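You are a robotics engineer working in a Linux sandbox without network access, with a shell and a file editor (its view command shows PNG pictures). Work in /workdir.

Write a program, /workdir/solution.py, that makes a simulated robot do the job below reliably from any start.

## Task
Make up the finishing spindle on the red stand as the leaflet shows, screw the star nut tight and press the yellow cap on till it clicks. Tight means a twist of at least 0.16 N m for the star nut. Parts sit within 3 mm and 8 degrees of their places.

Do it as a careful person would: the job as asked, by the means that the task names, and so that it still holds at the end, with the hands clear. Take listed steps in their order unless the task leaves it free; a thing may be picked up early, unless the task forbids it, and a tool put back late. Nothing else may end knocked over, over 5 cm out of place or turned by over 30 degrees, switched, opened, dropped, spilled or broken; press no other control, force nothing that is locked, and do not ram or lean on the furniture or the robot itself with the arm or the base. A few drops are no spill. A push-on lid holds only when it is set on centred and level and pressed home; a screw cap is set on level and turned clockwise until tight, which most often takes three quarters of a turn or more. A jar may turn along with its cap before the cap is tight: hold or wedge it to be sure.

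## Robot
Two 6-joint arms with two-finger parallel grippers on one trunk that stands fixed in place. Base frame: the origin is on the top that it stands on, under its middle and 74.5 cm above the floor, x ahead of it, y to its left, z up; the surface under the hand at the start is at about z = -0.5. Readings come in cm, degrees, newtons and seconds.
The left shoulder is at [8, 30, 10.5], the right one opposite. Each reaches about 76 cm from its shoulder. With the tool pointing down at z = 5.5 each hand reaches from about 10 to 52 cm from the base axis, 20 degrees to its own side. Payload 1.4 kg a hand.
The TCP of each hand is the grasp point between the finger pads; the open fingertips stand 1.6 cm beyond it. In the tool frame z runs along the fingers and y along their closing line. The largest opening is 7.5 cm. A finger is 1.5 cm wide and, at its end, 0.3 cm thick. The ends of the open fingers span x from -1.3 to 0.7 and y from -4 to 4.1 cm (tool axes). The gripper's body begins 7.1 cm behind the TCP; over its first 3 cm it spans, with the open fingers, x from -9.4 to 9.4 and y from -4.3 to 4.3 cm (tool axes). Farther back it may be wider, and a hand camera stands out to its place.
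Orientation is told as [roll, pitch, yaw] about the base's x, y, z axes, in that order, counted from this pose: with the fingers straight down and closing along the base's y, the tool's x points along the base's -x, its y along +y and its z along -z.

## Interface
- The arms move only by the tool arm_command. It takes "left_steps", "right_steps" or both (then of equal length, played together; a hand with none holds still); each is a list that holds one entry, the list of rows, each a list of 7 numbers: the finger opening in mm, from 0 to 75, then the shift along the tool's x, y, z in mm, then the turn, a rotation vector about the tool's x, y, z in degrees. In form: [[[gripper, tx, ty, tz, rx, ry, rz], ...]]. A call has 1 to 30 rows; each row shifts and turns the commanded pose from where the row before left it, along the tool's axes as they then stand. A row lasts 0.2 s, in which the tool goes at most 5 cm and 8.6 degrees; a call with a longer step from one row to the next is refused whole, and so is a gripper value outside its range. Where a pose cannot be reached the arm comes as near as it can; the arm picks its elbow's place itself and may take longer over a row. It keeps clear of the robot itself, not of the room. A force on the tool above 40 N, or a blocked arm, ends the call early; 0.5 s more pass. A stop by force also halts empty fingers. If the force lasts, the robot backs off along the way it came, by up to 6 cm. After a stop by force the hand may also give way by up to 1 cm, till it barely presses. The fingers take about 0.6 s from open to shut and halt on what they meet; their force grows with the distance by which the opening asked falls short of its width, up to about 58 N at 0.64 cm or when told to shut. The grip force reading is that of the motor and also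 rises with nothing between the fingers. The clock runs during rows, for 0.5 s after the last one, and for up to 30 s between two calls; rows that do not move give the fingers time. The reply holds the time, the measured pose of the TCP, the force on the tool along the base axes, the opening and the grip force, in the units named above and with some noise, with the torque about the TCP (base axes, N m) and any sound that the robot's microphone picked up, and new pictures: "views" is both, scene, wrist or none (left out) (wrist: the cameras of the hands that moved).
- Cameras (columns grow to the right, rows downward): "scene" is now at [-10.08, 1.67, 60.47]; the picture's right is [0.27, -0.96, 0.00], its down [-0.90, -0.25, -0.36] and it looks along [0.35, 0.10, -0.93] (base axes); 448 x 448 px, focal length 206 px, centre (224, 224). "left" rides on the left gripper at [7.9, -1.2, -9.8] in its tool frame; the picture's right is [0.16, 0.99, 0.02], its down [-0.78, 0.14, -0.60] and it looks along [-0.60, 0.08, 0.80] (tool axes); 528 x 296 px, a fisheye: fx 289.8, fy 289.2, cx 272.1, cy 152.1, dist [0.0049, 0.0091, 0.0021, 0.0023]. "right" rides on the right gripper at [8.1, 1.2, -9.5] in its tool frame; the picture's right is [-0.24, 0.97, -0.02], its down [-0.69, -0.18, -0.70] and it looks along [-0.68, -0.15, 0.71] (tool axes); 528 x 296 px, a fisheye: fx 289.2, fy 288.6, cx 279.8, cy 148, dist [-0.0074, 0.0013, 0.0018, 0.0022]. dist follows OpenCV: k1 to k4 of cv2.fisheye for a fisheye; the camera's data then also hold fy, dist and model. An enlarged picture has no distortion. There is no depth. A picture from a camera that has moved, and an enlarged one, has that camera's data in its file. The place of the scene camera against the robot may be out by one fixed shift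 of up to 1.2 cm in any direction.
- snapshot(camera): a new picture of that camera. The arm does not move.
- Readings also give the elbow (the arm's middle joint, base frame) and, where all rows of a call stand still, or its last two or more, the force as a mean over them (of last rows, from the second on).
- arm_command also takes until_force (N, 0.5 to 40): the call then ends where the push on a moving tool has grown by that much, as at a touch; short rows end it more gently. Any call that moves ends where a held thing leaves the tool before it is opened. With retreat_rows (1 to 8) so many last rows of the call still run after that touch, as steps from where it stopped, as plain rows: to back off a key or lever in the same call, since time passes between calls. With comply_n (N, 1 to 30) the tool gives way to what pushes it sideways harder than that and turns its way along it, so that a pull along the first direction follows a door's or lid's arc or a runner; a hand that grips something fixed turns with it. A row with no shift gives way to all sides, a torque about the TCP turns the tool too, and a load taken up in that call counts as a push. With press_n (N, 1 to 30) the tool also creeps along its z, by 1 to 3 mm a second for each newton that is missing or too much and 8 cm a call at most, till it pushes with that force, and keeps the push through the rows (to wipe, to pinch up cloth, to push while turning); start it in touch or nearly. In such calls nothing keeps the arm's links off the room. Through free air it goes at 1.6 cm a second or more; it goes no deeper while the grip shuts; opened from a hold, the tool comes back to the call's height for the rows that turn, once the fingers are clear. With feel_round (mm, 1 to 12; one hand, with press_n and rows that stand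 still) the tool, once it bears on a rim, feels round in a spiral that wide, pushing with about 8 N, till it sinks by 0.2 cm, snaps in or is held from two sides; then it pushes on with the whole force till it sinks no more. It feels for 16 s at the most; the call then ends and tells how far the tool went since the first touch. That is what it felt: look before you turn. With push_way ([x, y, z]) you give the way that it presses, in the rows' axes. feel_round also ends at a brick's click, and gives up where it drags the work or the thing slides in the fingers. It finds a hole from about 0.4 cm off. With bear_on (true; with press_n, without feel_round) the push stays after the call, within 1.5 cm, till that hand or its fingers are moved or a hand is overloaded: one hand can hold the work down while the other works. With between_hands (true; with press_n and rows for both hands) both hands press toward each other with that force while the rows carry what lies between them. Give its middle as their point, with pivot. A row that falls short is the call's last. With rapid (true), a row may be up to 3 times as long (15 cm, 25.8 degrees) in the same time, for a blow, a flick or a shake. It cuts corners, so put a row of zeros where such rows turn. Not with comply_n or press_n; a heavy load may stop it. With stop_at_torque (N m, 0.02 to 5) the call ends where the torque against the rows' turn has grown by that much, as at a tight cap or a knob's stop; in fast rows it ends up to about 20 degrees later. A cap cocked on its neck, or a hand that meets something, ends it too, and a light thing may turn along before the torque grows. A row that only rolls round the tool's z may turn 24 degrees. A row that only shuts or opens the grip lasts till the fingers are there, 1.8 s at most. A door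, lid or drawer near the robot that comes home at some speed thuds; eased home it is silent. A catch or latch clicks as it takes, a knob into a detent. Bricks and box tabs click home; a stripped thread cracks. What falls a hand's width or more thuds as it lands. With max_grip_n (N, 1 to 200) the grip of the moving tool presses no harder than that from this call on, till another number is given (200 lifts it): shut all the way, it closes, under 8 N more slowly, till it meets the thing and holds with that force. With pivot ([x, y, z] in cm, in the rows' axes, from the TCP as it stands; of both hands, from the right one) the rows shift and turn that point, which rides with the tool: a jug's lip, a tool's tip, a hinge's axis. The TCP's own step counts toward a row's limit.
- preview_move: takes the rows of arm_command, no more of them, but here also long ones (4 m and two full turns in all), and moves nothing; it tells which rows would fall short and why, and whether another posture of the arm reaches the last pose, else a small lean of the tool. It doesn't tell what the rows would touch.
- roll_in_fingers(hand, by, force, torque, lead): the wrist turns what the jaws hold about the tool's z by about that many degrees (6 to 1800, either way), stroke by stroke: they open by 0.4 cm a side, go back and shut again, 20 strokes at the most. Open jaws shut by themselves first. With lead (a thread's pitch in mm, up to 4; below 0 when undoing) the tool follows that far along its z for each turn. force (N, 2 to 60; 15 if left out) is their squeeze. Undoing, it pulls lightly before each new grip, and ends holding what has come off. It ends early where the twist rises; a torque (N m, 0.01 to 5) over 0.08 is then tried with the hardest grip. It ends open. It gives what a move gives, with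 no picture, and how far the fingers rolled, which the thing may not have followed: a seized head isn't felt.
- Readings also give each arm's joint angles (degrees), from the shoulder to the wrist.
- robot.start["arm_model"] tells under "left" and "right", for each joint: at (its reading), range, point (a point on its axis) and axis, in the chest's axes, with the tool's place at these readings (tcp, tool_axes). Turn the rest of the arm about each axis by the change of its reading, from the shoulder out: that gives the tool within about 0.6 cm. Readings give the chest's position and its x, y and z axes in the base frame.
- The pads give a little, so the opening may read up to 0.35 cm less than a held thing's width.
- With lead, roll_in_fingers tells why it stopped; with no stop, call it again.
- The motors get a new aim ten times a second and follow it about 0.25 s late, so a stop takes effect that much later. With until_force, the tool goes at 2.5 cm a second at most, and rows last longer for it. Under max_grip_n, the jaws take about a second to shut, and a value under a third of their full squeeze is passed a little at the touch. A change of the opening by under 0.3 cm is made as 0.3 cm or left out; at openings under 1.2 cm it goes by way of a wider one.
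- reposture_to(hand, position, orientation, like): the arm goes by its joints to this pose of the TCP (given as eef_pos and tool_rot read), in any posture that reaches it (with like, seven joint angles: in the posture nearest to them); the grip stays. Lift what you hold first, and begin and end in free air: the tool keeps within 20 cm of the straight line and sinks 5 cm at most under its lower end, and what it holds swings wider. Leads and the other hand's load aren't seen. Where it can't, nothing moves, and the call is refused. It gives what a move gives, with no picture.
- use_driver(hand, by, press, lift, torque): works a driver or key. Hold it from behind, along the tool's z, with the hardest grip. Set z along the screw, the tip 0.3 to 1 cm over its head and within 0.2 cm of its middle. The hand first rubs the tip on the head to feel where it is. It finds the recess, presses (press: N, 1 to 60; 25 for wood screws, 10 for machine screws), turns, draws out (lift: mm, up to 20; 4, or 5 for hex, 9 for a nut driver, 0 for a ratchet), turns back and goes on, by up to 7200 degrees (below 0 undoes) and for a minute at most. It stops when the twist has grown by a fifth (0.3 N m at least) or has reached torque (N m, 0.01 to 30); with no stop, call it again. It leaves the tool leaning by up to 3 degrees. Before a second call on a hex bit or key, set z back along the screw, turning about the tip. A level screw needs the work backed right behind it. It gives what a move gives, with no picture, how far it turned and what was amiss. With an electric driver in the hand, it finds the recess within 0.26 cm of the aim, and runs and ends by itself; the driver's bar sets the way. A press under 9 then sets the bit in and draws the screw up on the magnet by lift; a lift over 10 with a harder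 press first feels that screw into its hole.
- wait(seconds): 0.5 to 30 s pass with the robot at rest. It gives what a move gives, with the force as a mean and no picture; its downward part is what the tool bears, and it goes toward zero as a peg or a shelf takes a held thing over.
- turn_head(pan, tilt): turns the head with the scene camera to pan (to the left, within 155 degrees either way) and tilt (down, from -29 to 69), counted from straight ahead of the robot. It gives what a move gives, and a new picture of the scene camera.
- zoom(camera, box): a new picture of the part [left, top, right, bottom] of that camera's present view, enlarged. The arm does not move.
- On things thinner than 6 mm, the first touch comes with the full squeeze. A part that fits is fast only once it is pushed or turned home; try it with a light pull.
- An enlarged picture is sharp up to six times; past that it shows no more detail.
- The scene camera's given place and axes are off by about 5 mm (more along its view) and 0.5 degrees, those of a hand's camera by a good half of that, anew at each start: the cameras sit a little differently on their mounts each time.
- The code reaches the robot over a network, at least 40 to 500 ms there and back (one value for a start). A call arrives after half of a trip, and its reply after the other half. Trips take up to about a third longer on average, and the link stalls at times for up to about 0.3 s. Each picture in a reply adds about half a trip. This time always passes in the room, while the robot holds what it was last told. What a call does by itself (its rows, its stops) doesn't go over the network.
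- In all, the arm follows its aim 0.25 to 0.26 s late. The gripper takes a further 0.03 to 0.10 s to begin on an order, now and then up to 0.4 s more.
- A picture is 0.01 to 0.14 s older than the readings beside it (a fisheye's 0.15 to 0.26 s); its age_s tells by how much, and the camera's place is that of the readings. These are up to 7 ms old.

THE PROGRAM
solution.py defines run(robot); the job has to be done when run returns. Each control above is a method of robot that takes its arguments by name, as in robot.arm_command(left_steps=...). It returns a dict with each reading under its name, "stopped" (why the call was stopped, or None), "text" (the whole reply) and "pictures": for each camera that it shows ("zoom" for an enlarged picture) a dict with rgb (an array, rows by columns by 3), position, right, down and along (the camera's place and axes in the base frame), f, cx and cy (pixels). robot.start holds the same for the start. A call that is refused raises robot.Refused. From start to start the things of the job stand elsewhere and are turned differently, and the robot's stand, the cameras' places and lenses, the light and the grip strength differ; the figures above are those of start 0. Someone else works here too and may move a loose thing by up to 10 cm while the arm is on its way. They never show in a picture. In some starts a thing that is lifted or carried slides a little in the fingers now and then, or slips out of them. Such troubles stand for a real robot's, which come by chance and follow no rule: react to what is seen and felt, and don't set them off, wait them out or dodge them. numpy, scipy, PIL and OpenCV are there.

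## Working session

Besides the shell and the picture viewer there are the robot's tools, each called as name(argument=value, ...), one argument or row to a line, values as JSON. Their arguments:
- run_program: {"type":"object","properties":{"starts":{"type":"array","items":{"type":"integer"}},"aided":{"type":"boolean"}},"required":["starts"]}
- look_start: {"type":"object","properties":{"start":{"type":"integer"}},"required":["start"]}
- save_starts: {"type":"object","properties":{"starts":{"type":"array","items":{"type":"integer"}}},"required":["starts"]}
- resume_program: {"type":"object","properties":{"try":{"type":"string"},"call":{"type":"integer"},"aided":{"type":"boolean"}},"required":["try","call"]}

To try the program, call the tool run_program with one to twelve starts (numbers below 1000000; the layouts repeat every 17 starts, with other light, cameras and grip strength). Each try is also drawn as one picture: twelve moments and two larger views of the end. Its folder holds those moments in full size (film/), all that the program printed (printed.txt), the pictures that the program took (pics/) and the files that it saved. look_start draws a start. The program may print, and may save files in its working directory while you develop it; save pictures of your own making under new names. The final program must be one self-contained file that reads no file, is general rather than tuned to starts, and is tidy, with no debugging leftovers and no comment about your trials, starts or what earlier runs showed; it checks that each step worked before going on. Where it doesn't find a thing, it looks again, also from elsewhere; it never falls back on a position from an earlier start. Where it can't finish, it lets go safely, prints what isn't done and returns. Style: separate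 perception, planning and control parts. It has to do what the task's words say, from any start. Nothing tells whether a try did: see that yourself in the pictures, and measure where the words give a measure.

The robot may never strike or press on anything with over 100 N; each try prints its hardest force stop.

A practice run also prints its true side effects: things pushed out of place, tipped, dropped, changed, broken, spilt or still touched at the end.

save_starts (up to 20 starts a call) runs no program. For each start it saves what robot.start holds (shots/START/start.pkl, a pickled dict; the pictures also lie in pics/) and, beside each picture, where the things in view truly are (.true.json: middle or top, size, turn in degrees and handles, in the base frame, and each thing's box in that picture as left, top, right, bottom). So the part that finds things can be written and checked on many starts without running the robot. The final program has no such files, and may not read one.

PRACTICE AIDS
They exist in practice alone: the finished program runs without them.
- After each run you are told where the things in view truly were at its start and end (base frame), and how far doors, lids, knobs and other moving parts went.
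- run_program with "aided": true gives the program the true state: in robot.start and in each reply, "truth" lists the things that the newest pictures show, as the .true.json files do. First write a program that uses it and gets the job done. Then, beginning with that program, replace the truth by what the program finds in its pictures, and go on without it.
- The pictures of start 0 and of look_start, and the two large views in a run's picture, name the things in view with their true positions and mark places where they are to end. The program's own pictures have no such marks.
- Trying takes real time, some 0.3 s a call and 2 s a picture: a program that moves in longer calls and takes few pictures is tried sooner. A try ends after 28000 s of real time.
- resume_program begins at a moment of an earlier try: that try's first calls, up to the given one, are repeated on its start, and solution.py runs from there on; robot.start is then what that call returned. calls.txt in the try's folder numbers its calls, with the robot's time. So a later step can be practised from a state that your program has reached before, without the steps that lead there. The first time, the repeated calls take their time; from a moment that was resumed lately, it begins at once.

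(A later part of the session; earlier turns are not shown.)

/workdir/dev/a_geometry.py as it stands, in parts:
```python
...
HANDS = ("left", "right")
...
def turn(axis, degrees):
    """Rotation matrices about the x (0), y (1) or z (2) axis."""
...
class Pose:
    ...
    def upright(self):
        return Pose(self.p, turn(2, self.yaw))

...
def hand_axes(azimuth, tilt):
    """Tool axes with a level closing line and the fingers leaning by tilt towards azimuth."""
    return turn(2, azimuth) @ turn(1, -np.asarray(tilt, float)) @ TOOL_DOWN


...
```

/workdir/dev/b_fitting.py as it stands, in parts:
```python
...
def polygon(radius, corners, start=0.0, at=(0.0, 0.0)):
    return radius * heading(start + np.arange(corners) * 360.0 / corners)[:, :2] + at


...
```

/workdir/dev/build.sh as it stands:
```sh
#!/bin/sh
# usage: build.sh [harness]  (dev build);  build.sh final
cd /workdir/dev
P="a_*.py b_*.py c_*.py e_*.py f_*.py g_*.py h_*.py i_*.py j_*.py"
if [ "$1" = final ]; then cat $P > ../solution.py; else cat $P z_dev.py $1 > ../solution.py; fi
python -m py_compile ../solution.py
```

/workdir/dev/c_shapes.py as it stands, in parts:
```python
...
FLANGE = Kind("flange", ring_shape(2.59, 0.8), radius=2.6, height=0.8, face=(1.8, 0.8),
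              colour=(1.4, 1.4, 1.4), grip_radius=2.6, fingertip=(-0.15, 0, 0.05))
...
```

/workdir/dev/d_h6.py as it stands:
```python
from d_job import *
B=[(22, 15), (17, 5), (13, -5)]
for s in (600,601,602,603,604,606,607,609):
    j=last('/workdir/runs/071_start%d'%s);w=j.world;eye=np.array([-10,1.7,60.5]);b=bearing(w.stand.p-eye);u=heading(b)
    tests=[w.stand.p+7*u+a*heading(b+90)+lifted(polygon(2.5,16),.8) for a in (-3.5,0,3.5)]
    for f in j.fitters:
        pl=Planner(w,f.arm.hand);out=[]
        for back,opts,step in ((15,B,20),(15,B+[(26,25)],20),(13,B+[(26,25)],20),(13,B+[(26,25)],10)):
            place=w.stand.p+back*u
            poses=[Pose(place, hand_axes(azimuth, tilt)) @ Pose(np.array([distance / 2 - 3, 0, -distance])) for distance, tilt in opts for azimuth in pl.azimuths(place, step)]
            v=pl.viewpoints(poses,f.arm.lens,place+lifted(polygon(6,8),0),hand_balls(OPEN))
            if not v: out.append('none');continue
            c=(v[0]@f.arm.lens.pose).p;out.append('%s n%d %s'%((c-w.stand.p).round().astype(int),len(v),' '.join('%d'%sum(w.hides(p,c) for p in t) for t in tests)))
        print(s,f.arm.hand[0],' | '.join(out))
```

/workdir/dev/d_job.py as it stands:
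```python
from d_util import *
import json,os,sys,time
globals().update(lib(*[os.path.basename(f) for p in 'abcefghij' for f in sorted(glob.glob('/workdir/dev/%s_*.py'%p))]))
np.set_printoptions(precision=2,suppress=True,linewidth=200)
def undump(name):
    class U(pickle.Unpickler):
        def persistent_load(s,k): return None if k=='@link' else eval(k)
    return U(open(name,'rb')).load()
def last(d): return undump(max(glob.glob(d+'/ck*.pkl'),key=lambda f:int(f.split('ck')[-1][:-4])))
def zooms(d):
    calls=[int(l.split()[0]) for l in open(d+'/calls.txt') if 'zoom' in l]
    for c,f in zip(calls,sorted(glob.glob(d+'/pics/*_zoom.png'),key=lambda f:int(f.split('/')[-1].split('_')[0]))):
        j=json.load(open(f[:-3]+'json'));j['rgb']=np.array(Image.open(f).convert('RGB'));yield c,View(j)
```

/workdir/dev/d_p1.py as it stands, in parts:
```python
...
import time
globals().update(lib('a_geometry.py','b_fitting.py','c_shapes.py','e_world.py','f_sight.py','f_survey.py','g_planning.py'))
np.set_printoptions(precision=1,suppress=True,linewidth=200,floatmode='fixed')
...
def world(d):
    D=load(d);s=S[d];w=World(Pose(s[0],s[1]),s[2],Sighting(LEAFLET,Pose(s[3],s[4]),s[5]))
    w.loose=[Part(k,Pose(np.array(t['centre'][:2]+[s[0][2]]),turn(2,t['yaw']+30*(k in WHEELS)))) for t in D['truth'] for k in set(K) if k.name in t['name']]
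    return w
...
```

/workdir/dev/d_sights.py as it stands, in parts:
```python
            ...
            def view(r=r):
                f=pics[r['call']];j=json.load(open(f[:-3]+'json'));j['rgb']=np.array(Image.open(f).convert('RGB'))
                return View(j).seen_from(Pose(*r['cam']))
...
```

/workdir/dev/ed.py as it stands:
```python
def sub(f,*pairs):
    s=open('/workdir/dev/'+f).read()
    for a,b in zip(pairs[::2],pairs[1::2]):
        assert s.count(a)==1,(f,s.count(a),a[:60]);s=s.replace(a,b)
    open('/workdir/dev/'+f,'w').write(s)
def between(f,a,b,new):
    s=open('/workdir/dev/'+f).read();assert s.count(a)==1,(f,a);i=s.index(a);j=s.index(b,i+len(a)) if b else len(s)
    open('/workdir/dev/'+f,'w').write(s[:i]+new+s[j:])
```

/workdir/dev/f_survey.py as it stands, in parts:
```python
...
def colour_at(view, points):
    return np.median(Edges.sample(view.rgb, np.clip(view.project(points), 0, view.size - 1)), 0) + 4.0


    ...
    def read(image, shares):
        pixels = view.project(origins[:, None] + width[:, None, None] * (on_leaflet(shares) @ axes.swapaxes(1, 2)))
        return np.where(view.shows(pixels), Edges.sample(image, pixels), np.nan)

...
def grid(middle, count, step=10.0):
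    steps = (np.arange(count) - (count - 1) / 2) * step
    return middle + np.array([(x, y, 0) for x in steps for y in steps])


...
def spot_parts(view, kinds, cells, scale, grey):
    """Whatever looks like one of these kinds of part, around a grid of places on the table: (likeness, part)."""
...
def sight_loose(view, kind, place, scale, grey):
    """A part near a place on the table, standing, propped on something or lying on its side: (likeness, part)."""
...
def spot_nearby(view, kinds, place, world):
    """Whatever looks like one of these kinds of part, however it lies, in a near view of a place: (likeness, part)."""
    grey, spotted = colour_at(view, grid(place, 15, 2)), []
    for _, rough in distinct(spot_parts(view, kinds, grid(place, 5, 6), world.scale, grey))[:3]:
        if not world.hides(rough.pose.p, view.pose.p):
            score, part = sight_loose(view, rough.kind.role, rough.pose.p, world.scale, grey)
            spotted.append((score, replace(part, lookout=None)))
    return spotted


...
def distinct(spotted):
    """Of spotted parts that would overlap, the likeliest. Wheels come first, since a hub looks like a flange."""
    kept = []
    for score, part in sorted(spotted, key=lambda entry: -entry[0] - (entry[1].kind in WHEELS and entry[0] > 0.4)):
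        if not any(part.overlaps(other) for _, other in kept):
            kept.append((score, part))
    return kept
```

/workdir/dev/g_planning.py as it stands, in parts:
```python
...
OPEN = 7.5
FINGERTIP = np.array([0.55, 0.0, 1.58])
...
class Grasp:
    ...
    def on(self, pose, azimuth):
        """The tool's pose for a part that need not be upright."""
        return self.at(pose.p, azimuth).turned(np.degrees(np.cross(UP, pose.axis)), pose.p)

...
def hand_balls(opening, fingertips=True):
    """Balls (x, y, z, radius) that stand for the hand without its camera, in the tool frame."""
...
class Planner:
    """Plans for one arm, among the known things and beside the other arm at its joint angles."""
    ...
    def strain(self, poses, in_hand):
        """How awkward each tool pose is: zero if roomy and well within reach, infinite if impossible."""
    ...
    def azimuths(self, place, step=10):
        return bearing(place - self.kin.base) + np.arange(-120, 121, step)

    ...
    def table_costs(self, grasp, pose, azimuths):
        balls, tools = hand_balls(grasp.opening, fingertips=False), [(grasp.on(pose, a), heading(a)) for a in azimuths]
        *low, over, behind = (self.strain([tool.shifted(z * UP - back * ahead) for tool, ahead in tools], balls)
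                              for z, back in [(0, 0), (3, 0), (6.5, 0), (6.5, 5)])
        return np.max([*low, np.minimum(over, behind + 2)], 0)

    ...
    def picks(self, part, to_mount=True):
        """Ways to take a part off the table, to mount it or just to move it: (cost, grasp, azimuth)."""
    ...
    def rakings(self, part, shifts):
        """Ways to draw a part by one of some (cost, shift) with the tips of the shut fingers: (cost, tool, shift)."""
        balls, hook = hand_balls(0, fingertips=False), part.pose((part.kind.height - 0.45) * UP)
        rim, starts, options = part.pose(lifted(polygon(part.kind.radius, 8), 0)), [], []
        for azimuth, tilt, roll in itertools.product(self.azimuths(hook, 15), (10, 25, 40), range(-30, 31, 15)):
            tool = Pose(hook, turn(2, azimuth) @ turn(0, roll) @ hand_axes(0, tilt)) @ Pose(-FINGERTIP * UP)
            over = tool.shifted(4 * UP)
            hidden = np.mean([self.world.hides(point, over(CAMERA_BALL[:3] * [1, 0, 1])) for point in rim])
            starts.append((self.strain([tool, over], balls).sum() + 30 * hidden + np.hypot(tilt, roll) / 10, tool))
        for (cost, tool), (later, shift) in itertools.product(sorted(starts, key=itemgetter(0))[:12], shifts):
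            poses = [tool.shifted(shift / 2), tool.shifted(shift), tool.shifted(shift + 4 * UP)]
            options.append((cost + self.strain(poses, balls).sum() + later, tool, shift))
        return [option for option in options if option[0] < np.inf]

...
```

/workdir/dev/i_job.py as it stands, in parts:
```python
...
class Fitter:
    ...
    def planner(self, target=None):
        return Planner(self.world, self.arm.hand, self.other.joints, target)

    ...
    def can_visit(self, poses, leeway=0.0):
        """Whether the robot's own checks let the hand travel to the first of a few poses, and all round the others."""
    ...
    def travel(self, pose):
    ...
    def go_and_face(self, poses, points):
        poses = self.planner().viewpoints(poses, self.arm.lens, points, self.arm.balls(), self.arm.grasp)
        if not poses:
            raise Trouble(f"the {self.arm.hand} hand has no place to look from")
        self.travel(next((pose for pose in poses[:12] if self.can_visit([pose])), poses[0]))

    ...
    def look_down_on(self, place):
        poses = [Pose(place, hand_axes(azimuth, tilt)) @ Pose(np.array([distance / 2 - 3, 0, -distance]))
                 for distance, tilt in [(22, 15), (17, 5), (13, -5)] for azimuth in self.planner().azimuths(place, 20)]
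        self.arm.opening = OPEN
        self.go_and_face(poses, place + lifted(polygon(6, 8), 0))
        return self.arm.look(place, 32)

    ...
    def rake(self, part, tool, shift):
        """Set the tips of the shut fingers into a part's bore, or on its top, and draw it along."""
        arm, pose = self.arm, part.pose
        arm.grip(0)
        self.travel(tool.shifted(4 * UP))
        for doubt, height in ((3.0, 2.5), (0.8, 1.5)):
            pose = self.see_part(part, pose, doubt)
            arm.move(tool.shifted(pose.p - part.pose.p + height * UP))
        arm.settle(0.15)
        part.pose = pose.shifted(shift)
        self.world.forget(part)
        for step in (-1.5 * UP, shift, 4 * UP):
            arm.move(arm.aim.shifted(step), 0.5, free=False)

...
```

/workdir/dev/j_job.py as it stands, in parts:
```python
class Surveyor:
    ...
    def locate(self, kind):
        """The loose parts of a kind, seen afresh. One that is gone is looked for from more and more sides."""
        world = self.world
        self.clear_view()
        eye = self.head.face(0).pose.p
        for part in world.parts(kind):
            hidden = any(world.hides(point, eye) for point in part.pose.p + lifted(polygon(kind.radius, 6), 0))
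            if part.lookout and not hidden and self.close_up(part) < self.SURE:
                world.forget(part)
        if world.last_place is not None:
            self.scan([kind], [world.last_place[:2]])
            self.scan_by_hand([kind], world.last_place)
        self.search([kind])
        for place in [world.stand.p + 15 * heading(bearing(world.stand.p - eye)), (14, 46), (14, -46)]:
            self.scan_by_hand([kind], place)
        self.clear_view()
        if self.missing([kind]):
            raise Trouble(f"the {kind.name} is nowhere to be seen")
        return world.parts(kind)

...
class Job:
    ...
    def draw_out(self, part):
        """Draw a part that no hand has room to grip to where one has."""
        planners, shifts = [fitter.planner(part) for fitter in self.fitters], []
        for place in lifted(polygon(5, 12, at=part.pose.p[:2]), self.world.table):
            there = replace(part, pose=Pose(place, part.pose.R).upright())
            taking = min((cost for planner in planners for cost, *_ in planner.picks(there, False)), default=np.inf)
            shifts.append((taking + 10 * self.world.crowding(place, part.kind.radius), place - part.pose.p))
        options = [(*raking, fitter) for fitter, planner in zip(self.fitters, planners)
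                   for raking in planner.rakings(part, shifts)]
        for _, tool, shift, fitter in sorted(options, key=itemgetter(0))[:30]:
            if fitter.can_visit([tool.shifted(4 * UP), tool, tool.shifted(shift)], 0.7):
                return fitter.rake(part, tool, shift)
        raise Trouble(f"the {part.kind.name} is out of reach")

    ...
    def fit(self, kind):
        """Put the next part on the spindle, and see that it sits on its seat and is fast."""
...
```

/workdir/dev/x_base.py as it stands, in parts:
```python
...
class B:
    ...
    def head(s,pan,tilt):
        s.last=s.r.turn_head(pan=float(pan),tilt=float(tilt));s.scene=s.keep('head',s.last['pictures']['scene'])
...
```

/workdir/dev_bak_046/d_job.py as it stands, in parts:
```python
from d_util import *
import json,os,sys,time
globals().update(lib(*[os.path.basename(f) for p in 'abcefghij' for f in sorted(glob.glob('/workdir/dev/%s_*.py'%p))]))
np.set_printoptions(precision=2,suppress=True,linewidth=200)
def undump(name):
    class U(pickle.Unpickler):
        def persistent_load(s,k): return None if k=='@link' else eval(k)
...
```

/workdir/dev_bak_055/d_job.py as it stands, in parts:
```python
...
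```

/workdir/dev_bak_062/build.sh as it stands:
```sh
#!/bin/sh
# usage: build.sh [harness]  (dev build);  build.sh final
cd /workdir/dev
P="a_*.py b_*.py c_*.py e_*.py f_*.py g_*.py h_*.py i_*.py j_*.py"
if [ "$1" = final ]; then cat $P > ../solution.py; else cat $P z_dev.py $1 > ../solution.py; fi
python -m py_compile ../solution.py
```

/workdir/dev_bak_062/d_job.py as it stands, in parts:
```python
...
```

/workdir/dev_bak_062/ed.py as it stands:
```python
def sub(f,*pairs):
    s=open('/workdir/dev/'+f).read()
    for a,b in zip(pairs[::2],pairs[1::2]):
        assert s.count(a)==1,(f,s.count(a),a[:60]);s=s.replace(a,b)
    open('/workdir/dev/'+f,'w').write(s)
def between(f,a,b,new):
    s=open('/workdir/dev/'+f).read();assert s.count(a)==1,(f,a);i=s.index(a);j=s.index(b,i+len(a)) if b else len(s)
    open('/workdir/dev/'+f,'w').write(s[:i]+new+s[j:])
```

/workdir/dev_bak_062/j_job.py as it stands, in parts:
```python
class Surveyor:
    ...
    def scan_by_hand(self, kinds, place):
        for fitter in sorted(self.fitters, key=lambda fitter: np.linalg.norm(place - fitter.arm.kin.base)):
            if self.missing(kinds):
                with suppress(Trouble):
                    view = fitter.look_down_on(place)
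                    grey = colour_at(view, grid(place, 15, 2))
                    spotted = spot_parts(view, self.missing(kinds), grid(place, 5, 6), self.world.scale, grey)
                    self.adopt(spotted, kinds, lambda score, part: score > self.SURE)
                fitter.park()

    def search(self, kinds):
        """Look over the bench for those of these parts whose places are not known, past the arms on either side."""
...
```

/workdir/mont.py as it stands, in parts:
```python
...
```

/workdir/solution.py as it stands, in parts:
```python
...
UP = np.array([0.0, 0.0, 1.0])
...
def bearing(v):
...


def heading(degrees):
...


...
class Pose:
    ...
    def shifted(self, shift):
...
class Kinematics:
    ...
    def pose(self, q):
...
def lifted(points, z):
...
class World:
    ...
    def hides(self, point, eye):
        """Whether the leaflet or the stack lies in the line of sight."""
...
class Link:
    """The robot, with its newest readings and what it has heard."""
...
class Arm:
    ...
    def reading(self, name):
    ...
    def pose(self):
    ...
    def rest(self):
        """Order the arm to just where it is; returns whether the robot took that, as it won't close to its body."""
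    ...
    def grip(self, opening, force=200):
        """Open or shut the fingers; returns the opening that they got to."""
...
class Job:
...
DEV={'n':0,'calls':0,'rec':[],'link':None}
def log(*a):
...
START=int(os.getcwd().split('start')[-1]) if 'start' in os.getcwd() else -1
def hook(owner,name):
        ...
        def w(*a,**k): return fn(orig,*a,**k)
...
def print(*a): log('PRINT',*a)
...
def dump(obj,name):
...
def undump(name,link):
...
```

```bash
cd /workdir/dev && python - <<'E'
s=open('d_h6.py').read()
s=s.replace("for back,opts,step in ((15,B,20),(15,B+[(26,25)],20),(13,B+[(26,25)],20),(13,B+[(26,25)],10)):","for back,opts,step,rad in ((12,B+[(26,25)],20,6),(13,B+[(26,25)],20,7),(11,B+[(26,25)],20,6),(13,B+[(26,25)],10,7)):").replace("polygon(6,8)","polygon(rad,16)")
open('d_h6.py','w').write(s)
E
python d_h6.py
```

```text
600 l [ 1 25 25] n3 7 0 0 | [ 1 25 25] n3 7 0 0 | [ 0 26 25] n3 8 0 0 | [ 1 25 25] n7 7 0 0
600 r [ -7 -19  26] n10 0 0 5 | [-12 -24  25] n10 0 0 4 | [ -8 -19  26] n9 0 0 5 | [-12 -24  25] n22 0 0 4
601 l [ 3 26 25] n3 6 0 0 | [ 3 26 25] n3 6 0 0 | [ 2 27 25] n3 6 0 0 | [ 3 26 25] n7 6 0 0
601 r [ -7 -20  26] n9 0 0 4 | [ -7 -20  26] n18 0 0 4 | [ -8 -20  26] n9 0 0 4 | [ -7 -20  26] n34 0 0 4
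602 l [-6 19 26] n10 6 0 0 | [-6 19 26] n12 6 0 0 | [-12  25  24] n8 5 0 0 | [-6 19 26] n24 6 0 0
602 r [  1 -26  24] n3 0 0 5 | [  1 -26  24] n3 0 0 4 | [  0 -27  24] n3 0 0 5 | [  1 -26  24] n7 0 0 4
603 l [ 1 26 25] n3 6 0 0 | [ 2 26 25] n2 5 0 0 | [ 1 26 25] n5 6 0 0 | [ 2 26 25] n5 5 0 0
603 r [ -5 -20  27] n8 0 0 5 | [ -5 -20  27] n7 0 0 3 | [ -6 -20  27] n7 0 0 5 | [-13 -22  25] n17 0 0 6
604 l [-3 26 25] n6 5 0 0 | [-2 26 25] n6 5 0 0 | [-3 27 25] n6 5 0 0 | [-2 26 25] n12 5 0 0
604 r [ -6 -27  25] n8 0 0 2 | [ -6 -26  25] n7 0 0 2 | [ -7 -27  25] n7 0 0 2 | [-10 -23  25] n14 0 0 6
606 l [ 0 26 25] n6 5 0 0 | [ 0 26 25] n6 5 0 0 | [-1 27 25] n6 5 0 0 | [ 0 26 25] n11 5 0 0
606 r [ -3 -20  26] n9 0 0 4 | [ -7 -26  25] n11 0 0 0 | [ -4 -20  26] n11 0 0 5 | [-11 -22  25] n21 0 0 6
607 l [ 0 27 25] n6 5 0 0 | [ 0 26 25] n6 5 0 0 | [-1 27 25] n6 5 0 0 | [ 0 26 25] n11 5 0 0
607 r [ -7 -27  25] n8 0 0 2 | [ -7 -27  25] n10 0 0 2 | [ -8 -28  25] n7 0 0 2 | [-11 -23  25] n19 0 0 6
609 l [ 2 26 25] n3 6 0 0 | [ 3 26 25] n3 6 0 0 | [ 2 27 25] n3 6 0 0 | [ 3 26 25] n7 6 0 0
609 r [ -6 -20  27] n13 0 0 5 | [ -6 -20  27] n14 0 0 4 | [ -7 -20  27] n10 0 0 5 | [-15 -21  25] n27 0 0 7
```

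```bash
cd /workdir && sed -n 693,706p runs/071_start607/log.txt | cut -c1-110; grep -h "CHECKPOINT\|NOTE recover" runs/071_start60[01237]/log.txt | grep -A1 recover | grep CHECK | tr '\n' ' '; n=$(sed -n 693,706p runs/071_start607/log.txt | grep -o "sight [0-9]*" | awk '{printf "runs/071_start607/s%03d.jpg ",$2}'); python mont.py pics/m.png 2 0.5 $n
```

```text
NOTE rake left thread cap [32.75 -4.61  0.04] axis [-0.16 -0.5  -0.85] y [ 0.52  0.69 -0.5 ] shift [4.33 2.5  
  l grip #671 t1320 [32.1  34.32 35.35] miss [ 0.1  -0.26  0.06] g 0.0 lag [-0.2   0.2   0.82 -1.39  0.49  0.4
  l swing #673 t1328 [33.6  -3.32  7.37] miss [0.59 0.51 0.43] g 0.0 lag [-0.28  1.31 -1.23  1.13  1.16 -0.8 ]
    sight 161 #674 off [-0.02  0.16 -0.49] lean [-0.25  0.65] yaw -0.0 (-0.0) sup 0.85
    cal [25.04 -4.44  0.08  1.78] 0.927 [ 0.58  0.35 -1.17  4.91 -0.07 -2.19  0.64 -0.01 -0.25]
  l move #675 t1331 [33.27 -3.61  4.95] miss [ 0.29  0.08 -0.06] g 0.0 lag [ 0.07  1.01  1.12 -1.36  0.94 -0.9
    sight 162 #676 off [-0.06  0.1   0.08] lean [0.21 0.4 ] yaw 0.0 (-0.0) sup 0.85
    cal [25.01 -4.41  0.04  1.82] 0.927 [ 0.6   0.42 -1.37  4.93 -0.02 -2.22  0.47  0.3  -0.24]
  l move #677 t1333 [33.   -3.46  3.98] miss [ 0.08  0.14 -0.2 ] g 0.0 lag [ 0.26  1.    0.56 -0.82  0.84 -0.6
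  l settle #678 t1334 [32.94 -3.58  4.27] miss [0.02 0.02 0.09] g 0.0 lag [-0.51  1.01 -1.26  1.11  0.39 -0.5 
  l move #679 t1336 [32.84 -3.83  3.21] miss [-0.09 -0.22  0.53] g 0.0 lag [-0.41  1.21  1.27 -1.53 -0.23 -0.4
  l move #680 t1340 [37.38 -1.05  3.14] miss [0.12 0.06 0.39] g 0.0 lag [ 0.4   1.43 -1.33  1.11  0.63  0.63] 
  l move #681 t1343 [37.36 -1.    6.36] miss [ 0.1   0.11 -0.38] g 0.0 lag [ 0.4  -1.24 -1.1   1.    0.69  0.5
  l swing #684 t1352 [31.86 34.25 35.43] miss [-0.13 -0.33  0.15] g 0.0 lag [ 0.32 -0.35  0.95 -1.33 -1.27  0.
CHECKPOINT 328 CHECKPOINT 422 CHECKPOINT 344 CHECKPOINT 633 CHECKPOINT 603 
```

View /workdir/pics/m.png

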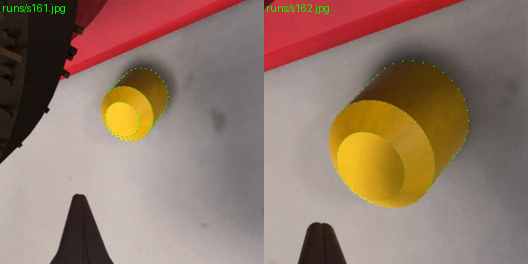

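```bash
cd /workdir && python - <<'E'
import sys;sys.path.insert(0,'/workdir/dev')
from ed import sub
sub('g_planning.py','''        balls, tools = hand_balls(grasp.opening, fingertips=False), [(grasp.on(pose, a), heading(a)) for a in azimuths]
        *low, over, behind = (self.strain([tool.shifted(z * UP - back * ahead) for tool, ahead in tools], balls)
''','''        tools = [(grasp.on(pose, azimuth), heading(azimuth)) for azimuth in azimuths]
        *low, over, behind = (self.strain([tool.shifted(z * UP - back * ahead) for tool, ahead in tools],
                                          hand_balls(grasp.opening, fingertips=z > 3))
''')
sub('i_job.py','''                 for distance, tilt in [(22, 15), (17, 5), (13, -5)] for azimuth in self.planner().azimuths(place, 20)]
        self.arm.opening = OPEN
        self.go_and_face(poses, place + lifted(polygon(6, 8), 0))''','''                 for distance, tilt in [(22, 15), (17, 5), (13, -5), (26, 25)]
                 for azimuth in self.planner().azimuths(place, 20)]
        self.arm.opening = OPEN
        self.go_and_face(poses, place + lifted(polygon(7, 16), 0))''')
sub('j_job.py','world.stand.p + 15 * heading(bearing(world.stand.p - eye))','world.stand.p + 13 * heading(bearing(world.stand.p - eye))')
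sub('f_survey.py','''    grey, spotted = colour_at(view, grid(place, 15, 2)), []
    for _, rough in distinct(spot_parts(view, kinds, grid(place, 5, 6), world.scale, grey))[:3]:
        if not world.hides(rough.pose.p, view.pose.p):
            score, part = sight_loose(view, rough.kind.role, rough.pose.p, world.scale, grey)
            spotted.append((score, replace(part, lookout=None)))
    return spotted
''','''    grey = colour_at(view, grid(place, 15, 2))
    rough = [part for _, part in distinct(spot_parts(view, kinds, grid(place, 5, 6), world.scale, grey))
             if not world.hides(part.pose.p, view.pose.p)]
    sighted = [sight_loose(view, part.kind.role, part.pose.p, world.scale, grey) for part in rough[:3]]
    return [(score, replace(part, lookout=None)) for score, part in sighted]
''')
E
cat > dev/x14.py <<'E'
@hook(Fitter,'set_down')
def _(o,s,p): log('   set_down',s.arm.grasp.kind.name,p);o(s,p)
@hook(Fitter,'look_down_on')
def _(o,s,p):
    log('   hand scan',p);v=o(s,p);dump((v,p,s.world),'hs%d.pkl'%DEV['calls']);return v
def run(robot):
    link=Link(robot);DEV['link']=link
    try:
        j=undump('/workdir/runs/071_start%d/ck%d.pkl'%(START,{600:328,601:422,602:344,603:633,607:603}[START]),link);w=j.world
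        j.surveyor.head.pan=None
        for f in j.fitters: f.arm.rest();f.arm.opening=f.arm.reading('grip_width')
        Job.ATTEMPTS=3
        j.fit(j.order[len(w.stack)])
        print('is made up')
    except Exception: log(traceback.format_exc())
E
dev/build.sh x14.py; grep -c "26, 25" solution.py
```

```text
1
```

resume_program(
  try="071_start600",
  call=328,
)

```text
start 600: the program ran to its end; ended at 667 s after 77 calls; force stops 0; side effects: none; picture: runs/072_start600/film.png
truly, at the start (base frame, cm): spindle flange middle [29.4, 16.0, -0.3], turned -117.0 degrees; scouring drum middle [16.6, -18.2, 1.1], turned 147.0 degrees; short spacer middle [38.3, 3.2, 0.0], turned 30.0 degrees; bristle wheel middle [38.9, -48.4, 1.1], turned -119.0 degrees; long spacer middle [30.5, -27.1, 0.4], turned -43.0 degrees; calico mop middle [29.1, 32.1, 1.1], turned -6.0 degrees; spindle flange middle [9.8, -9.1, -0.3], turned 32.0 degrees; star nut middle [41.6, -21.3, 0.3], turned 107.0 degrees; thread cap middle [8.2, 9.8, 0.3], turned -66.0 degrees; spindle leaflet middle [58.4, 0.0, 11.6], turned -94.0 degrees; sandal footbed middle [30.8, 65.5, 2.4], turned 4.0 degrees; sole cement tin middle [76.2, 54.4, 4.5], turned 73.0 degrees
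truly, at the end (base frame, cm): spindle flange middle [33.7, -10.7, 0.5], turned -160.0 degrees; scouring drum middle [26.7, -11.7, 4.6], turned 154.0 degrees; short spacer middle [26.8, -11.7, 7.0], turned 6.0 degrees; bristle wheel middle [26.7, -11.6, 9.5], turned -26.0 degrees; calico mop middle [26.7, -11.6, 15.0], turned -87.0 degrees; star nut middle [41.6, -21.3, 0.3], turned 107.0 degrees; thread cap middle [8.2, 9.8, 0.3], turned -66.0 degrees
```

resume_program(
  try="071_start601",
  call=422,
)

```text
start 601: the program ran to its end; ended at 1264 s after 308 calls; force stops 0; side effects: none; picture: runs/073_start601/film.png
truly, at the start (base frame, cm): spindle flange middle [21.7, -0.1, -0.4], turned 127.0 degrees; scouring drum middle [11.0, 15.1, 1.1], turned -63.0 degrees; short spacer middle [32.7, 30.9, -0.1], turned -92.0 degrees; bristle wheel middle [43.6, -54.9, 1.1], turned 56.0 degrees; long spacer middle [30.1, 12.2, 0.3], turned 30.0 degrees; calico mop middle [48.4, -33.1, 1.1], turned 177.0 degrees; spindle flange middle [37.7, -13.8, -0.4], turned 129.0 degrees; star nut middle [29.7, 21.7, 0.2], turned 102.0 degrees; thread cap middle [42.6, -19.9, 0.2], turned -67.0 degrees; spindle leaflet middle [56.1, -4.6, 11.5], turned -91.0 degrees; sandal footbed middle [21.0, 62.7, 2.0], turned -16.0 degrees; burnishing wax tin middle [68.2, -61.1, 2.0], turned -153.0 degrees; sole cement tin middle [79.3, 48.4, 4.6], turned 80.0 degrees
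truly, at the end (base frame, cm): spindle flange middle [24.6, -11.6, 18.3], turned 113.0 degrees; scouring drum middle [24.6, -11.6, 4.9], turned -86.0 degrees; short spacer middle [24.6, -11.6, 7.5], turned -172.0 degrees; bristle wheel middle [24.6, -11.6, 10.0], turned 155.0 degrees; long spacer middle [24.6, -11.6, 13.0], turned 12.0 degrees; calico mop middle [24.6, -11.6, 16.0], turned -82.0 degrees; star nut middle [24.6, -11.6, 19.7], turned 105.0 degrees; thread cap middle [42.6, -19.9, 0.2], turned -67.0 degrees; sandal footbed middle [21.0, 62.7, 2.0], turned -16.0 degrees
```

resume_program(
  try="071_start602",
  call=344,
)

```text
start 602: the program ran to its end; ended at 747 s after 78 calls; force stops 0; side effects: none; picture: runs/074_start602/film.png
truly, at the start (base frame, cm): spindle flange middle [28.4, 22.8, -0.6], turned 51.0 degrees; scouring drum middle [8.3, -13.9, 0.9], turned -34.0 degrees; short spacer middle [26.1, -2.9, -0.3], turned 73.0 degrees; bristle wheel middle [33.4, 54.1, 0.9], turned 117.0 degrees; long spacer middle [31.0, 37.4, 0.1], turned 122.0 degrees; calico mop middle [32.4, -14.4, 0.9], turned 32.0 degrees; spindle flange middle [36.5, 0.7, -0.6], turned 21.0 degrees; star nut middle [16.9, 2.7, 0.0], turned -111.0 degrees; thread cap middle [23.1, 34.7, 0.0], turned 27.0 degrees; spindle leaflet middle [59.7, 15.8, 12.2], turned -106.0 degrees; burnishing wax tin middle [65.7, -46.8, 2.1], turned -134.0 degrees
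truly, at the end (base frame, cm): spindle flange middle [28.4, 10.9, 2.3], turned 63.0 degrees; scouring drum middle [28.3, 10.9, 4.5], turned 25.0 degrees; bristle wheel middle [28.4, 10.9, 9.5], turned 25.0 degrees; long spacer middle [28.4, 10.9, 12.4], turned 57.0 degrees; calico mop middle [28.4, 10.9, 15.3], turned 25.0 degrees; spindle flange middle [35.5, 9.5, 0.2], turned 60.0 degrees; star nut middle [16.9, 2.7, 0.0], turned -111.0 degrees; thread cap middle [23.1, 34.7, 0.0], turned 27.0 degrees; spindle leaflet middle [59.7, 15.8, 12.2], turned -106.0 degrees
```

resume_program(
  try="071_start607",
  call=603,
)

```text
start 607: the program ran to its end; ended at 1589 s after 202 calls; force stops 0; side effects: none; picture: runs/075_start607/film.png
truly, at the start (base frame, cm): spindle flange middle [19.5, -19.1, -0.1], turned 173.0 degrees; scouring drum middle [39.0, -23.0, 1.2], turned -128.0 degrees; short spacer middle [24.8, 10.0, 0.1], turned -64.0 degrees; bristle wheel middle [37.1, 47.1, 1.2], turned 11.0 degrees; long spacer middle [36.1, 3.1, 0.5], turned 84.0 degrees; calico mop middle [43.7, -41.3, 1.2], turned -78.0 degrees; spindle flange middle [26.0, -32.7, -0.1], turned -100.0 degrees; star nut middle [14.7, 21.8, 0.4], turned -40.0 degrees; thread cap middle [31.4, 8.0, 0.4], turned 105.0 degrees; spindle leaflet middle [57.5, -10.1, 11.8], turned -84.0 degrees; burnishing wax tin middle [62.6, -47.7, 2.7], turned -48.0 degrees; sandal footbed middle [33.5, 72.4, 2.6], turned 2.0 degrees
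truly, at the end (base frame, cm): scouring drum middle [26.0, -4.1, 4.8], turned -28.0 degrees; bristle wheel middle [26.1, -4.1, 9.6], turned -89.0 degrees; long spacer middle [26.1, -4.1, 12.3], turned 85.0 degrees; calico mop middle [26.0, -4.1, 15.1], turned 32.0 degrees; spindle flange middle [26.0, -4.1, 17.2], turned -7.0 degrees; star nut middle [26.0, -4.1, 18.6], turned 104.0 degrees; thread cap middle [26.0, -4.1, 20.7], turned 88.0 degrees; spindle leaflet middle [57.5, -10.1, 11.8], turned -84.0 degrees
```

```bash
cd /workdir && for d in runs/07[2-5]_*; do echo "== $d"; grep "NOTE\|PRINT\|Error\|Trouble:" $d/log.txt | cut -c1-140 | uniq | head -10; done
```

```text
== runs/072_start600
PRINT Setback: the flange is out of reach.
<run_path>.Trouble: the flange could not be put on
== runs/073_start601
NOTE toppled
NOTE rake left star nut [33.44 -9.22 -0.42] axis [-0.05 -0.52 -0.85] y [ 0.37  0.78 -0.5 ] shift [2.5  4.33 0.05]
PRINT is made up
== runs/074_start602
PRINT Setback: the flange is out of reach.
<run_path>.Trouble: the flange could not be put on
== runs/075_start607
NOTE rake left thread cap [32.64 -4.73  0.04] axis [-0.16 -0.5  -0.85] y [ 0.53  0.69 -0.5 ] shift [4.33 2.5  0.07]
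NOTE rake left thread cap [32.8  -4.49 -0.04] axis [-0.16 -0.5  -0.85] y [ 0.52  0.69 -0.5 ] shift [4.33 2.5  0.07]
PRINT is made up
```

```bash
cd /workdir/dev && ls -d ../runs/07* | tail -5 && cat > d_h7.py <<'E'
from d_job import *
for d in ('072_start600','074_start602'):
    j=last('/workdir/runs/'+d);w=j.world
    f=max(glob.glob('/workdir/runs/%s/hs*.pkl'%d),key=lambda f:int(f.split('hs')[-1][:-4]))
    view,place,_=undump(f)
    s,part=max(spot_nearby(view,[FLANGE],place,w),key=lambda e:e[0]);w.loose.append(part)
    print(d,'%.2f'%s,part.pose.p-w.stand.p,part.pose.axis,'leaflet',w.leaflet.pose.p-w.stand.p,'previews',sum('preview' in l for l in open('/workdir/runs/%s/calls.txt'%d).readlines()[-14:]))
    pls=[Planner(w,h,None,part) for h in HANDS];shifts=[]
    for place in lifted(polygon(5, 12, at=part.pose.p[:2]), w.table):
        there = replace(part, pose=Pose(place, part.pose.R).upright())
        shifts.append((min((c for pl in pls for c,*_ in pl.picks(there,False)),default=np.inf),place-part.pose.p))
    print('  taking',np.array([c for c,_ in shifts]).round())
    for pl in pls:
        print('  ',pl.hand,len(pl.rakings(part,shifts)))
        balls, hook = hand_balls(0, fingertips=False), part.pose((part.kind.height - 0.45) * UP);out=[]
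        for azimuth, tilt, roll in itertools.product(pl.azimuths(hook, 15), (-5,10, 25, 40,55), range(-45, 46, 15)):
            tool = Pose(hook, turn(2, azimuth) @ turn(0, roll) @ hand_axes(0, tilt)) @ Pose(-FINGERTIP * UP)
            c=pl.strain([tool, tool.shifted(4 * UP)], balls)
            if c.sum()<np.inf:
                best=min(l+pl.strain([tool.shifted(sh/2), tool.shifted(sh), tool.shifted(sh + 4 * UP)], balls).sum() for l,sh in shifts)
                out.append((round(c.sum(),1),round(azimuth),tilt,roll,round(best,1)))
        for o in sorted(out)[:6]: print('     ',*o)
E
python d_h7.py
```

```text
../runs/071_start609
../runs/072_start600
../runs/073_start601
../runs/074_start602
../runs/075_start607
072_start600 0.77 [6.61 1.46 0.9 ] [0.34 0.04 0.94] leaflet [23.45 12.2   0.  ] previews 1
  taking [ 3.  2.  5.  9. 22. inf inf inf inf inf 13.  5.]
   left 10
      4.8 -39 10 -45 16.7
      5.2 -54 25 -45 13.2
      5.7 -24 10 -45 12.8
      6.5 -39 25 -45 10.8
      6.6 -69 40 -45 16.4
      7.0 -9 -5 -45 30.1
   right 5
      11.7 36 10 45 inf
      13.5 51 25 45 24.6
      15.3 66 40 45 20.8
      16.4 66 25 45 24.7
      21.1 66 10 30 52.7
      21.6 51 10 45 63.0
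074_start602 0.84 [ 7.03 -1.43  0.87] [ 0.33 -0.03  0.94] leaflet [22.78  7.7  -0.01] previews 1
  taking [ 2.  4. 11. inf inf inf inf inf 24. 10.  5.  2.]
   left 1
      8.8 -35 10 -45 24.4
      10.9 -20 -5 -45 inf
      11.7 -50 25 -45 22.1
      13.5 -65 40 -45 26.6
      13.8 -50 10 -30 17.0
      15.1 -20 10 -45 15.8
   right 4
      5.2 24 10 45 38.1
      6.2 39 25 45 21.1
      7.5 54 40 45 22.3
      8.1 54 25 45 37.3
      8.3 9 10 45 21.1
      9.3 -6 -5 45 36.5
```

```bash
cd /workdir && python - <<'E'
import sys;sys.path.insert(0,'/workdir/dev')
from ed import sub
sub('g_planning.py','(10, 25, 40), range(-30, 31, 15))','(10, 25, 40), range(-45, 46, 15))')
sub('j_job.py','''            if fitter.can_visit([tool.shifted(4 * UP), tool, tool.shifted(shift)], 0.7):
''','''            fitter.arm.grip(0)
            if fitter.can_visit([tool.shifted(4 * UP), tool, tool.shifted(shift)], 0.7):
''')
sub('i_job.py','''        arm.grip(0)
        self.travel(tool.shifted(4 * UP))''','''        self.travel(tool.shifted(4 * UP))''','''        self.arm.opening = OPEN
        self.go_and_face''','''        self.arm.grip(OPEN)
        self.go_and_face''')
E
dev/build.sh x14.py; grep -c "range(-45, 46, 15)" solution.py
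```

```text
1
```

resume_program(
  try="071_start600",
  call=328,
)

```text
start 600: the program ran to its end; ended at 956 s after 232 calls; force stops 0; side effects: none; picture: runs/076_start600/film.png
truly, at the start (base frame, cm): spindle flange middle [29.4, 16.0, -0.3], turned -117.0 degrees; scouring drum middle [16.6, -18.2, 1.1], turned 147.0 degrees; short spacer middle [38.3, 3.2, 0.0], turned 30.0 degrees; bristle wheel middle [38.9, -48.4, 1.1], turned -119.0 degrees; long spacer middle [30.5, -27.1, 0.4], turned -43.0 degrees; calico mop middle [29.1, 32.1, 1.1], turned -6.0 degrees; spindle flange middle [9.8, -9.1, -0.3], turned 32.0 degrees; star nut middle [41.6, -21.3, 0.3], turned 107.0 degrees; thread cap middle [8.2, 9.8, 0.3], turned -66.0 degrees; spindle leaflet middle [58.4, 0.0, 11.6], turned -94.0 degrees; sandal footbed middle [30.8, 65.5, 2.4], turned 4.0 degrees; sole cement tin middle [76.2, 54.4, 4.5], turned 73.0 degrees
truly, at the end (base frame, cm): spindle flange middle [26.8, -11.6, 17.2], turned 113.0 degrees; scouring drum middle [26.7, -11.7, 4.6], turned 154.0 degrees; bristle wheel middle [26.7, -11.6, 9.5], turned -26.0 degrees; calico mop middle [26.7, -11.6, 15.0], turned -87.0 degrees; star nut middle [41.6, -21.3, 0.3], turned 107.0 degrees; thread cap middle [8.2, 9.8, 0.3], turned -66.0 degrees
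```

resume_program(
  try="071_start602",
  call=344,
)

```text
start 602: the program ran to its end; ended at 859 s after 150 calls; force stops 0; side effects: none; picture: runs/077_start602/film.png
truly, at the start (base frame, cm): spindle flange middle [28.4, 22.8, -0.6], turned 51.0 degrees; scouring drum middle [8.3, -13.9, 0.9], turned -34.0 degrees; short spacer middle [26.1, -2.9, -0.3], turned 73.0 degrees; bristle wheel middle [33.4, 54.1, 0.9], turned 117.0 degrees; long spacer middle [31.0, 37.4, 0.1], turned 122.0 degrees; calico mop middle [32.4, -14.4, 0.9], turned 32.0 degrees; spindle flange middle [36.5, 0.7, -0.6], turned 21.0 degrees; star nut middle [16.9, 2.7, 0.0], turned -111.0 degrees; thread cap middle [23.1, 34.7, 0.0], turned 27.0 degrees; spindle leaflet middle [59.7, 15.8, 12.2], turned -106.0 degrees; burnishing wax tin middle [65.7, -46.8, 2.1], turned -134.0 degrees
truly, at the end (base frame, cm): scouring drum middle [28.3, 10.9, 4.5], turned 25.0 degrees; bristle wheel middle [28.4, 10.9, 9.5], turned 25.0 degrees; calico mop middle [28.4, 10.9, 15.3], turned 25.0 degrees; spindle flange middle [28.4, 10.9, 17.5], turned 23.0 degrees; star nut middle [16.9, 2.7, 0.0], turned -111.0 degrees; thread cap middle [23.1, 34.7, 0.0], turned 27.0 degrees; spindle leaflet middle [59.7, 15.8, 12.2], turned -106.0 degrees
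```

resume_program(
  try="071_start603",
  call=633,
)

```text
start 603: the program ran to its end; ended at 1435 s after 105 calls; force stops 0; side effects: none; picture: runs/078_start603/film.png
truly, at the start (base frame, cm): spindle flange middle [29.2, 10.6, 0.1], turned -155.0 degrees; scouring drum middle [30.3, -54.7, 1.6], turned -59.0 degrees; short spacer middle [13.4, -23.6, 0.4], turned -166.0 degrees; bristle wheel middle [24.4, 37.4, 1.6], turned -35.0 degrees; long spacer middle [16.4, 4.7, 0.8], turned -21.0 degrees; calico mop middle [31.8, -36.4, 1.6], turned 51.0 degrees; spindle flange middle [30.7, -23.0, 0.1], turned 117.0 degrees; star nut middle [32.8, 1.1, 0.7], turned 81.0 degrees; thread cap middle [12.0, 11.8, 0.7], turned 90.0 degrees; spindle leaflet middle [55.8, -3.9, 12.4], turned -102.0 degrees; sandal footbed middle [43.4, 61.0, 2.8], turned 11.0 degrees; burnishing wax tin middle [58.5, -57.3, 2.7], turned -135.0 degrees; jute platform middle [41.0, 72.8, 1.8], turned 11.0 degrees
truly, at the end (base frame, cm): spindle flange middle [26.1, -9.0, 3.1], turned 170.0 degrees; scouring drum middle [26.1, -8.9, 5.4], turned 27.0 degrees; bristle wheel middle [26.1, -8.9, 10.5], turned -154.0 degrees; calico mop middle [26.1, -8.9, 16.4], turned 146.0 degrees; spindle flange middle [26.1, -9.0, 18.6], turned 156.0 degrees; star nut middle [26.1, -8.9, 20.1], turned 161.0 degrees; thread cap middle [20.6, -7.6, 1.9], turned -14.0 degrees; sandal footbed middle [43.4, 61.0, 2.8], turned 11.0 degrees
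```

```bash
cd /workdir && for d in runs/07[6-8]_*; do echo "== $d"; grep "NOTE\|PRINT\|Error\|Trouble:" $d/log.txt | cut -c1-140 | uniq | head -10; done
```

```text
== runs/076_start600
NOTE rake left flange [34.27 -9.54  0.93] axis [-0.18 -0.49 -0.85] y [ 0.55  0.67 -0.5 ] shift [ 4.33  2.5  -0.9 ]
NOTE rake left flange [35.77 -9.17  0.03] axis [-0.03 -0.52 -0.85] y [ 0.34  0.8  -0.5 ] shift [4.33 2.5  0.  ]
NOTE rake left flange [35.86 -9.16 -0.04] axis [-0.03 -0.52 -0.85] y [ 0.33  0.8  -0.5 ] shift [5.   0.   0.01]
NOTE rake left flange [36.12 -8.97 -0.07] axis [-0.03 -0.52 -0.85] y [ 0.33  0.8  -0.5 ] shift [ 4.33  2.5  -0.02]
PRINT Setback: the flange cannot be taken in a way that lets it go on.
PRINT is made up
== runs/077_start602
NOTE rake right flange [34.87  9.49  0.37] axis [-0.17  0.49 -0.85] y [-0.54  0.68  0.5 ] shift [ 0.   -5.   -0.87]
PRINT is made up
== runs/078_start603
PRINT Setback: the thread cap is out of reach.
<run_path>.Trouble: the thread cap could not be put on
```

```bash
cd /workdir && grep -A12 "NOTE rake" runs/076_start600/log.txt | grep -v "cal \|swing" | cut -c1-78 | sed -n 10,42p; n=$(grep -A8 "NOTE rake" runs/076_start600/log.txt | grep -o "sight [0-9]*" | awk 'NR%2==0{printf "runs/076_start600/s%03d.jpg ",$2}'); python mont.py pics/m.png 4 0.5 $n
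```

```text
   hand scan [38.36 -7.76  0.03]
  r grip #95 t684 [ 32.34 -33.97  35.13] miss [ 0.35  0.61 -0.14] g 7.51 lag [
--
NOTE rake left flange [35.77 -9.17  0.03] axis [-0.03 -0.52 -0.85] y [ 0.34  0
    sight 13 #107 off [-0.05 -0.12 -0.46] lean [0.09 0.21] yaw -0.0 (-0.0) sup
  l move #108 t715 [35.75 -8.54  3.42] miss [-0.04 -0.06 -0.42] g 0.0 lag [-0.
    sight 14 #109 off [-0.1  -0.04 -0.01] lean [0.35 0.22] yaw -0.0 (0.0) sup 
  l move #110 t717 [35.77 -8.47  2.83] miss [ 0.06  0.07 -0.1 ] g 0.0 lag [-0.
  l settle #110 t717 [35.77 -8.47  2.83] miss [ 0.06  0.07 -0.1 ] g 0.0 lag [-
  l move #111 t719 [35.76 -8.52  1.55] miss [0.05 0.02 0.11] g 0.0 lag [-0.31 
  l move #112 t722 [39.94 -6.4   1.95] miss [-0.1  -0.35  0.52] g 0.0 lag [ 0.
  l move #113 t725 [39.84 -6.25  4.9 ] miss [-0.19 -0.2  -0.53] g 0.0 lag [ 0.
--
NOTE rake left flange [35.86 -9.16 -0.04] axis [-0.03 -0.52 -0.85] y [ 0.33  0
    sight 17 #130 off [-0.02 -0.15 -0.32] lean [0.05 0.32] yaw -0.0 (-0.0) sup
  l move #131 t768 [35.88 -8.46  3.5 ] miss [-0.01  0.04 -0.41] g 0.0 lag [-0.
    sight 18 #132 off [-0.09 -0.03  0.04] lean [0.27 0.31] yaw 0.0 (-0.0) sup 
  l move #133 t770 [35.87 -8.61  3.06] miss [ 0.06 -0.07  0.06] g 0.0 lag [-0.
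  l settle #133 t770 [35.87 -8.61  3.06] miss [ 0.06 -0.07  0.06] g 0.0 lag [-
  l move #134 t772 [35.79 -8.55  1.81] miss [-0.02 -0.01  0.31] g 0.0 lag [-0.
  l move #135 t775 [40.59 -8.9   2.17] miss [-0.22 -0.37  0.66] g 0.0 lag [ 0.
  l move #136 t778 [40.46 -8.74  5.25] miss [-0.34 -0.2  -0.26] g 0.0 lag [ 0.
--
NOTE rake left flange [36.12 -8.97 -0.07] axis [-0.03 -0.52 -0.85] y [ 0.33  0
    sight 23 #153 off [-0.14 -0.37 -0.18] lean [0.07 0.45] yaw 0.0 (0.0) sup 0
  l move #154 t819 [36.02 -8.55  3.92] miss [-0.   -0.04 -0.05] g 0.0 lag [-0.
    sight 24 #155 off [-0.1  -0.06  0.04] lean [0.34 0.45] yaw 0.0 (-0.0) sup 
  l move #156 t820 [35.9  -8.57  2.95] miss [-0.02  0.   -0.08] g 0.0 lag [-0.
  l settle #156 t820 [35.9  -8.57  2.95] miss [-0.02  0.   -0.08] g 0.0 lag [-
  l move #157 t822 [35.92 -8.67  1.88] miss [-0.   -0.09  0.34] g 0.0 lag [-0.
  l move #158 t826 [40.38 -6.04  1.7 ] miss [0.13 0.04 0.19] g 0.0 lag [ 0.52 
  l move #159 t828 [40.28 -5.97  4.5 ] miss [ 0.04  0.11 -1.01] g 0.0 lag [ 0.
PRINT Setback: the flange cannot be taken in a way that lets it go on.
```

View /workdir/pics/m.png

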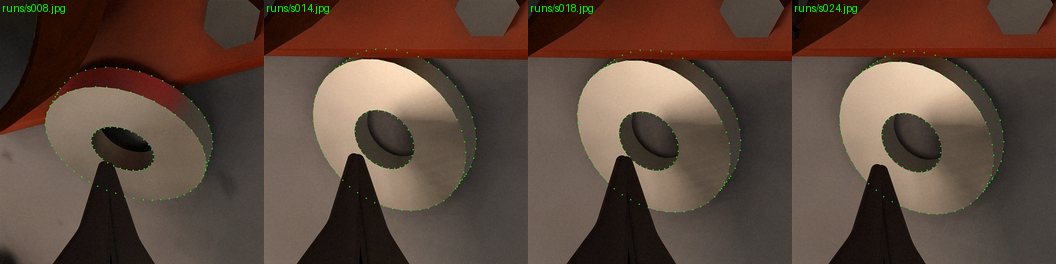

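```bash
cd /workdir && python - <<'E'
import sys;sys.path.insert(0,'/workdir/dev')
from ed import sub
sub('i_job.py','for step in (-1.5 * UP, shift, 4 * UP):','for step in (-2.2 * UP, shift, 4.7 * UP):')
E
dev/build.sh x14.py; grep -c "4.7 \* UP" solution.py
```

```text
1
```

resume_program(
  try="071_start600",
  call=328,
)

```text
start 600: the program ran to its end; ended at 750 s after 136 calls; force stops 0; side effects: none; picture: runs/079_start600/film.png
truly, at the start (base frame, cm): spindle flange middle [29.4, 16.0, -0.3], turned -117.0 degrees; scouring drum middle [16.6, -18.2, 1.1], turned 147.0 degrees; short spacer middle [38.3, 3.2, 0.0], turned 30.0 degrees; bristle wheel middle [38.9, -48.4, 1.1], turned -119.0 degrees; long spacer middle [30.5, -27.1, 0.4], turned -43.0 degrees; calico mop middle [29.1, 32.1, 1.1], turned -6.0 degrees; spindle flange middle [9.8, -9.1, -0.3], turned 32.0 degrees; star nut middle [41.6, -21.3, 0.3], turned 107.0 degrees; thread cap middle [8.2, 9.8, 0.3], turned -66.0 degrees; spindle leaflet middle [58.4, 0.0, 11.6], turned -94.0 degrees; sandal footbed middle [30.8, 65.5, 2.4], turned 4.0 degrees; sole cement tin middle [76.2, 54.4, 4.5], turned 73.0 degrees
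truly, at the end (base frame, cm): spindle flange middle [26.8, -11.6, 17.2], turned -98.0 degrees; scouring drum middle [26.7, -11.7, 4.6], turned 154.0 degrees; bristle wheel middle [26.7, -11.6, 9.5], turned -26.0 degrees; calico mop middle [26.8, -11.6, 15.0], turned -87.0 degrees; star nut middle [41.6, -21.3, 0.3], turned 107.0 degrees; thread cap middle [8.2, 9.8, 0.3], turned -66.0 degrees
```

resume_program(
  try="071_start607",
  call=603,
)

```text
start 607: the program ran to its end; ended at 1472 s after 152 calls; force stops 0; side effects: none; picture: runs/080_start607/film.png
truly, at the start (base frame, cm): spindle flange middle [19.5, -19.1, -0.1], turned 173.0 degrees; scouring drum middle [39.0, -23.0, 1.2], turned -128.0 degrees; short spacer middle [24.8, 10.0, 0.1], turned -64.0 degrees; bristle wheel middle [37.1, 47.1, 1.2], turned 11.0 degrees; long spacer middle [36.1, 3.1, 0.5], turned 84.0 degrees; calico mop middle [43.7, -41.3, 1.2], turned -78.0 degrees; spindle flange middle [26.0, -32.7, -0.1], turned -100.0 degrees; star nut middle [14.7, 21.8, 0.4], turned -40.0 degrees; thread cap middle [31.4, 8.0, 0.4], turned 105.0 degrees; spindle leaflet middle [57.5, -10.1, 11.8], turned -84.0 degrees; burnishing wax tin middle [62.6, -47.7, 2.7], turned -48.0 degrees; sandal footbed middle [33.5, 72.4, 2.6], turned 2.0 degrees
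truly, at the end (base frame, cm): scouring drum middle [26.0, -4.1, 4.8], turned -28.0 degrees; bristle wheel middle [26.1, -4.1, 9.6], turned -89.0 degrees; calico mop middle [26.0, -4.1, 15.1], turned 32.0 degrees; spindle flange middle [26.0, -4.1, 17.2], turned -7.0 degrees; star nut middle [26.0, -4.1, 18.6], turned 104.0 degrees; thread cap middle [26.0, -4.1, 20.7], turned 168.0 degrees; spindle leaflet middle [57.5, -10.1, 11.8], turned -84.0 degrees
```

```bash
cd /workdir && for d in runs/079_* runs/080_*; do echo "== $d"; grep "NOTE\|PRINT\|Error\|Trouble:" $d/log.txt | cut -c1-140 | uniq | head -10; done
```

```text
== runs/079_start600
NOTE rake left flange [34.27 -9.53  0.93] axis [-0.18 -0.49 -0.85] y [ 0.55  0.67 -0.5 ] shift [ 4.33  2.5  -0.9 ]
PRINT is made up
== runs/080_start607
NOTE rake right thread cap [32.65 -4.73  0.04] axis [-0.21  0.48 -0.85] y [-0.6   0.63  0.5 ] shift [4.33 2.5  0.07]
PRINT is made up
```

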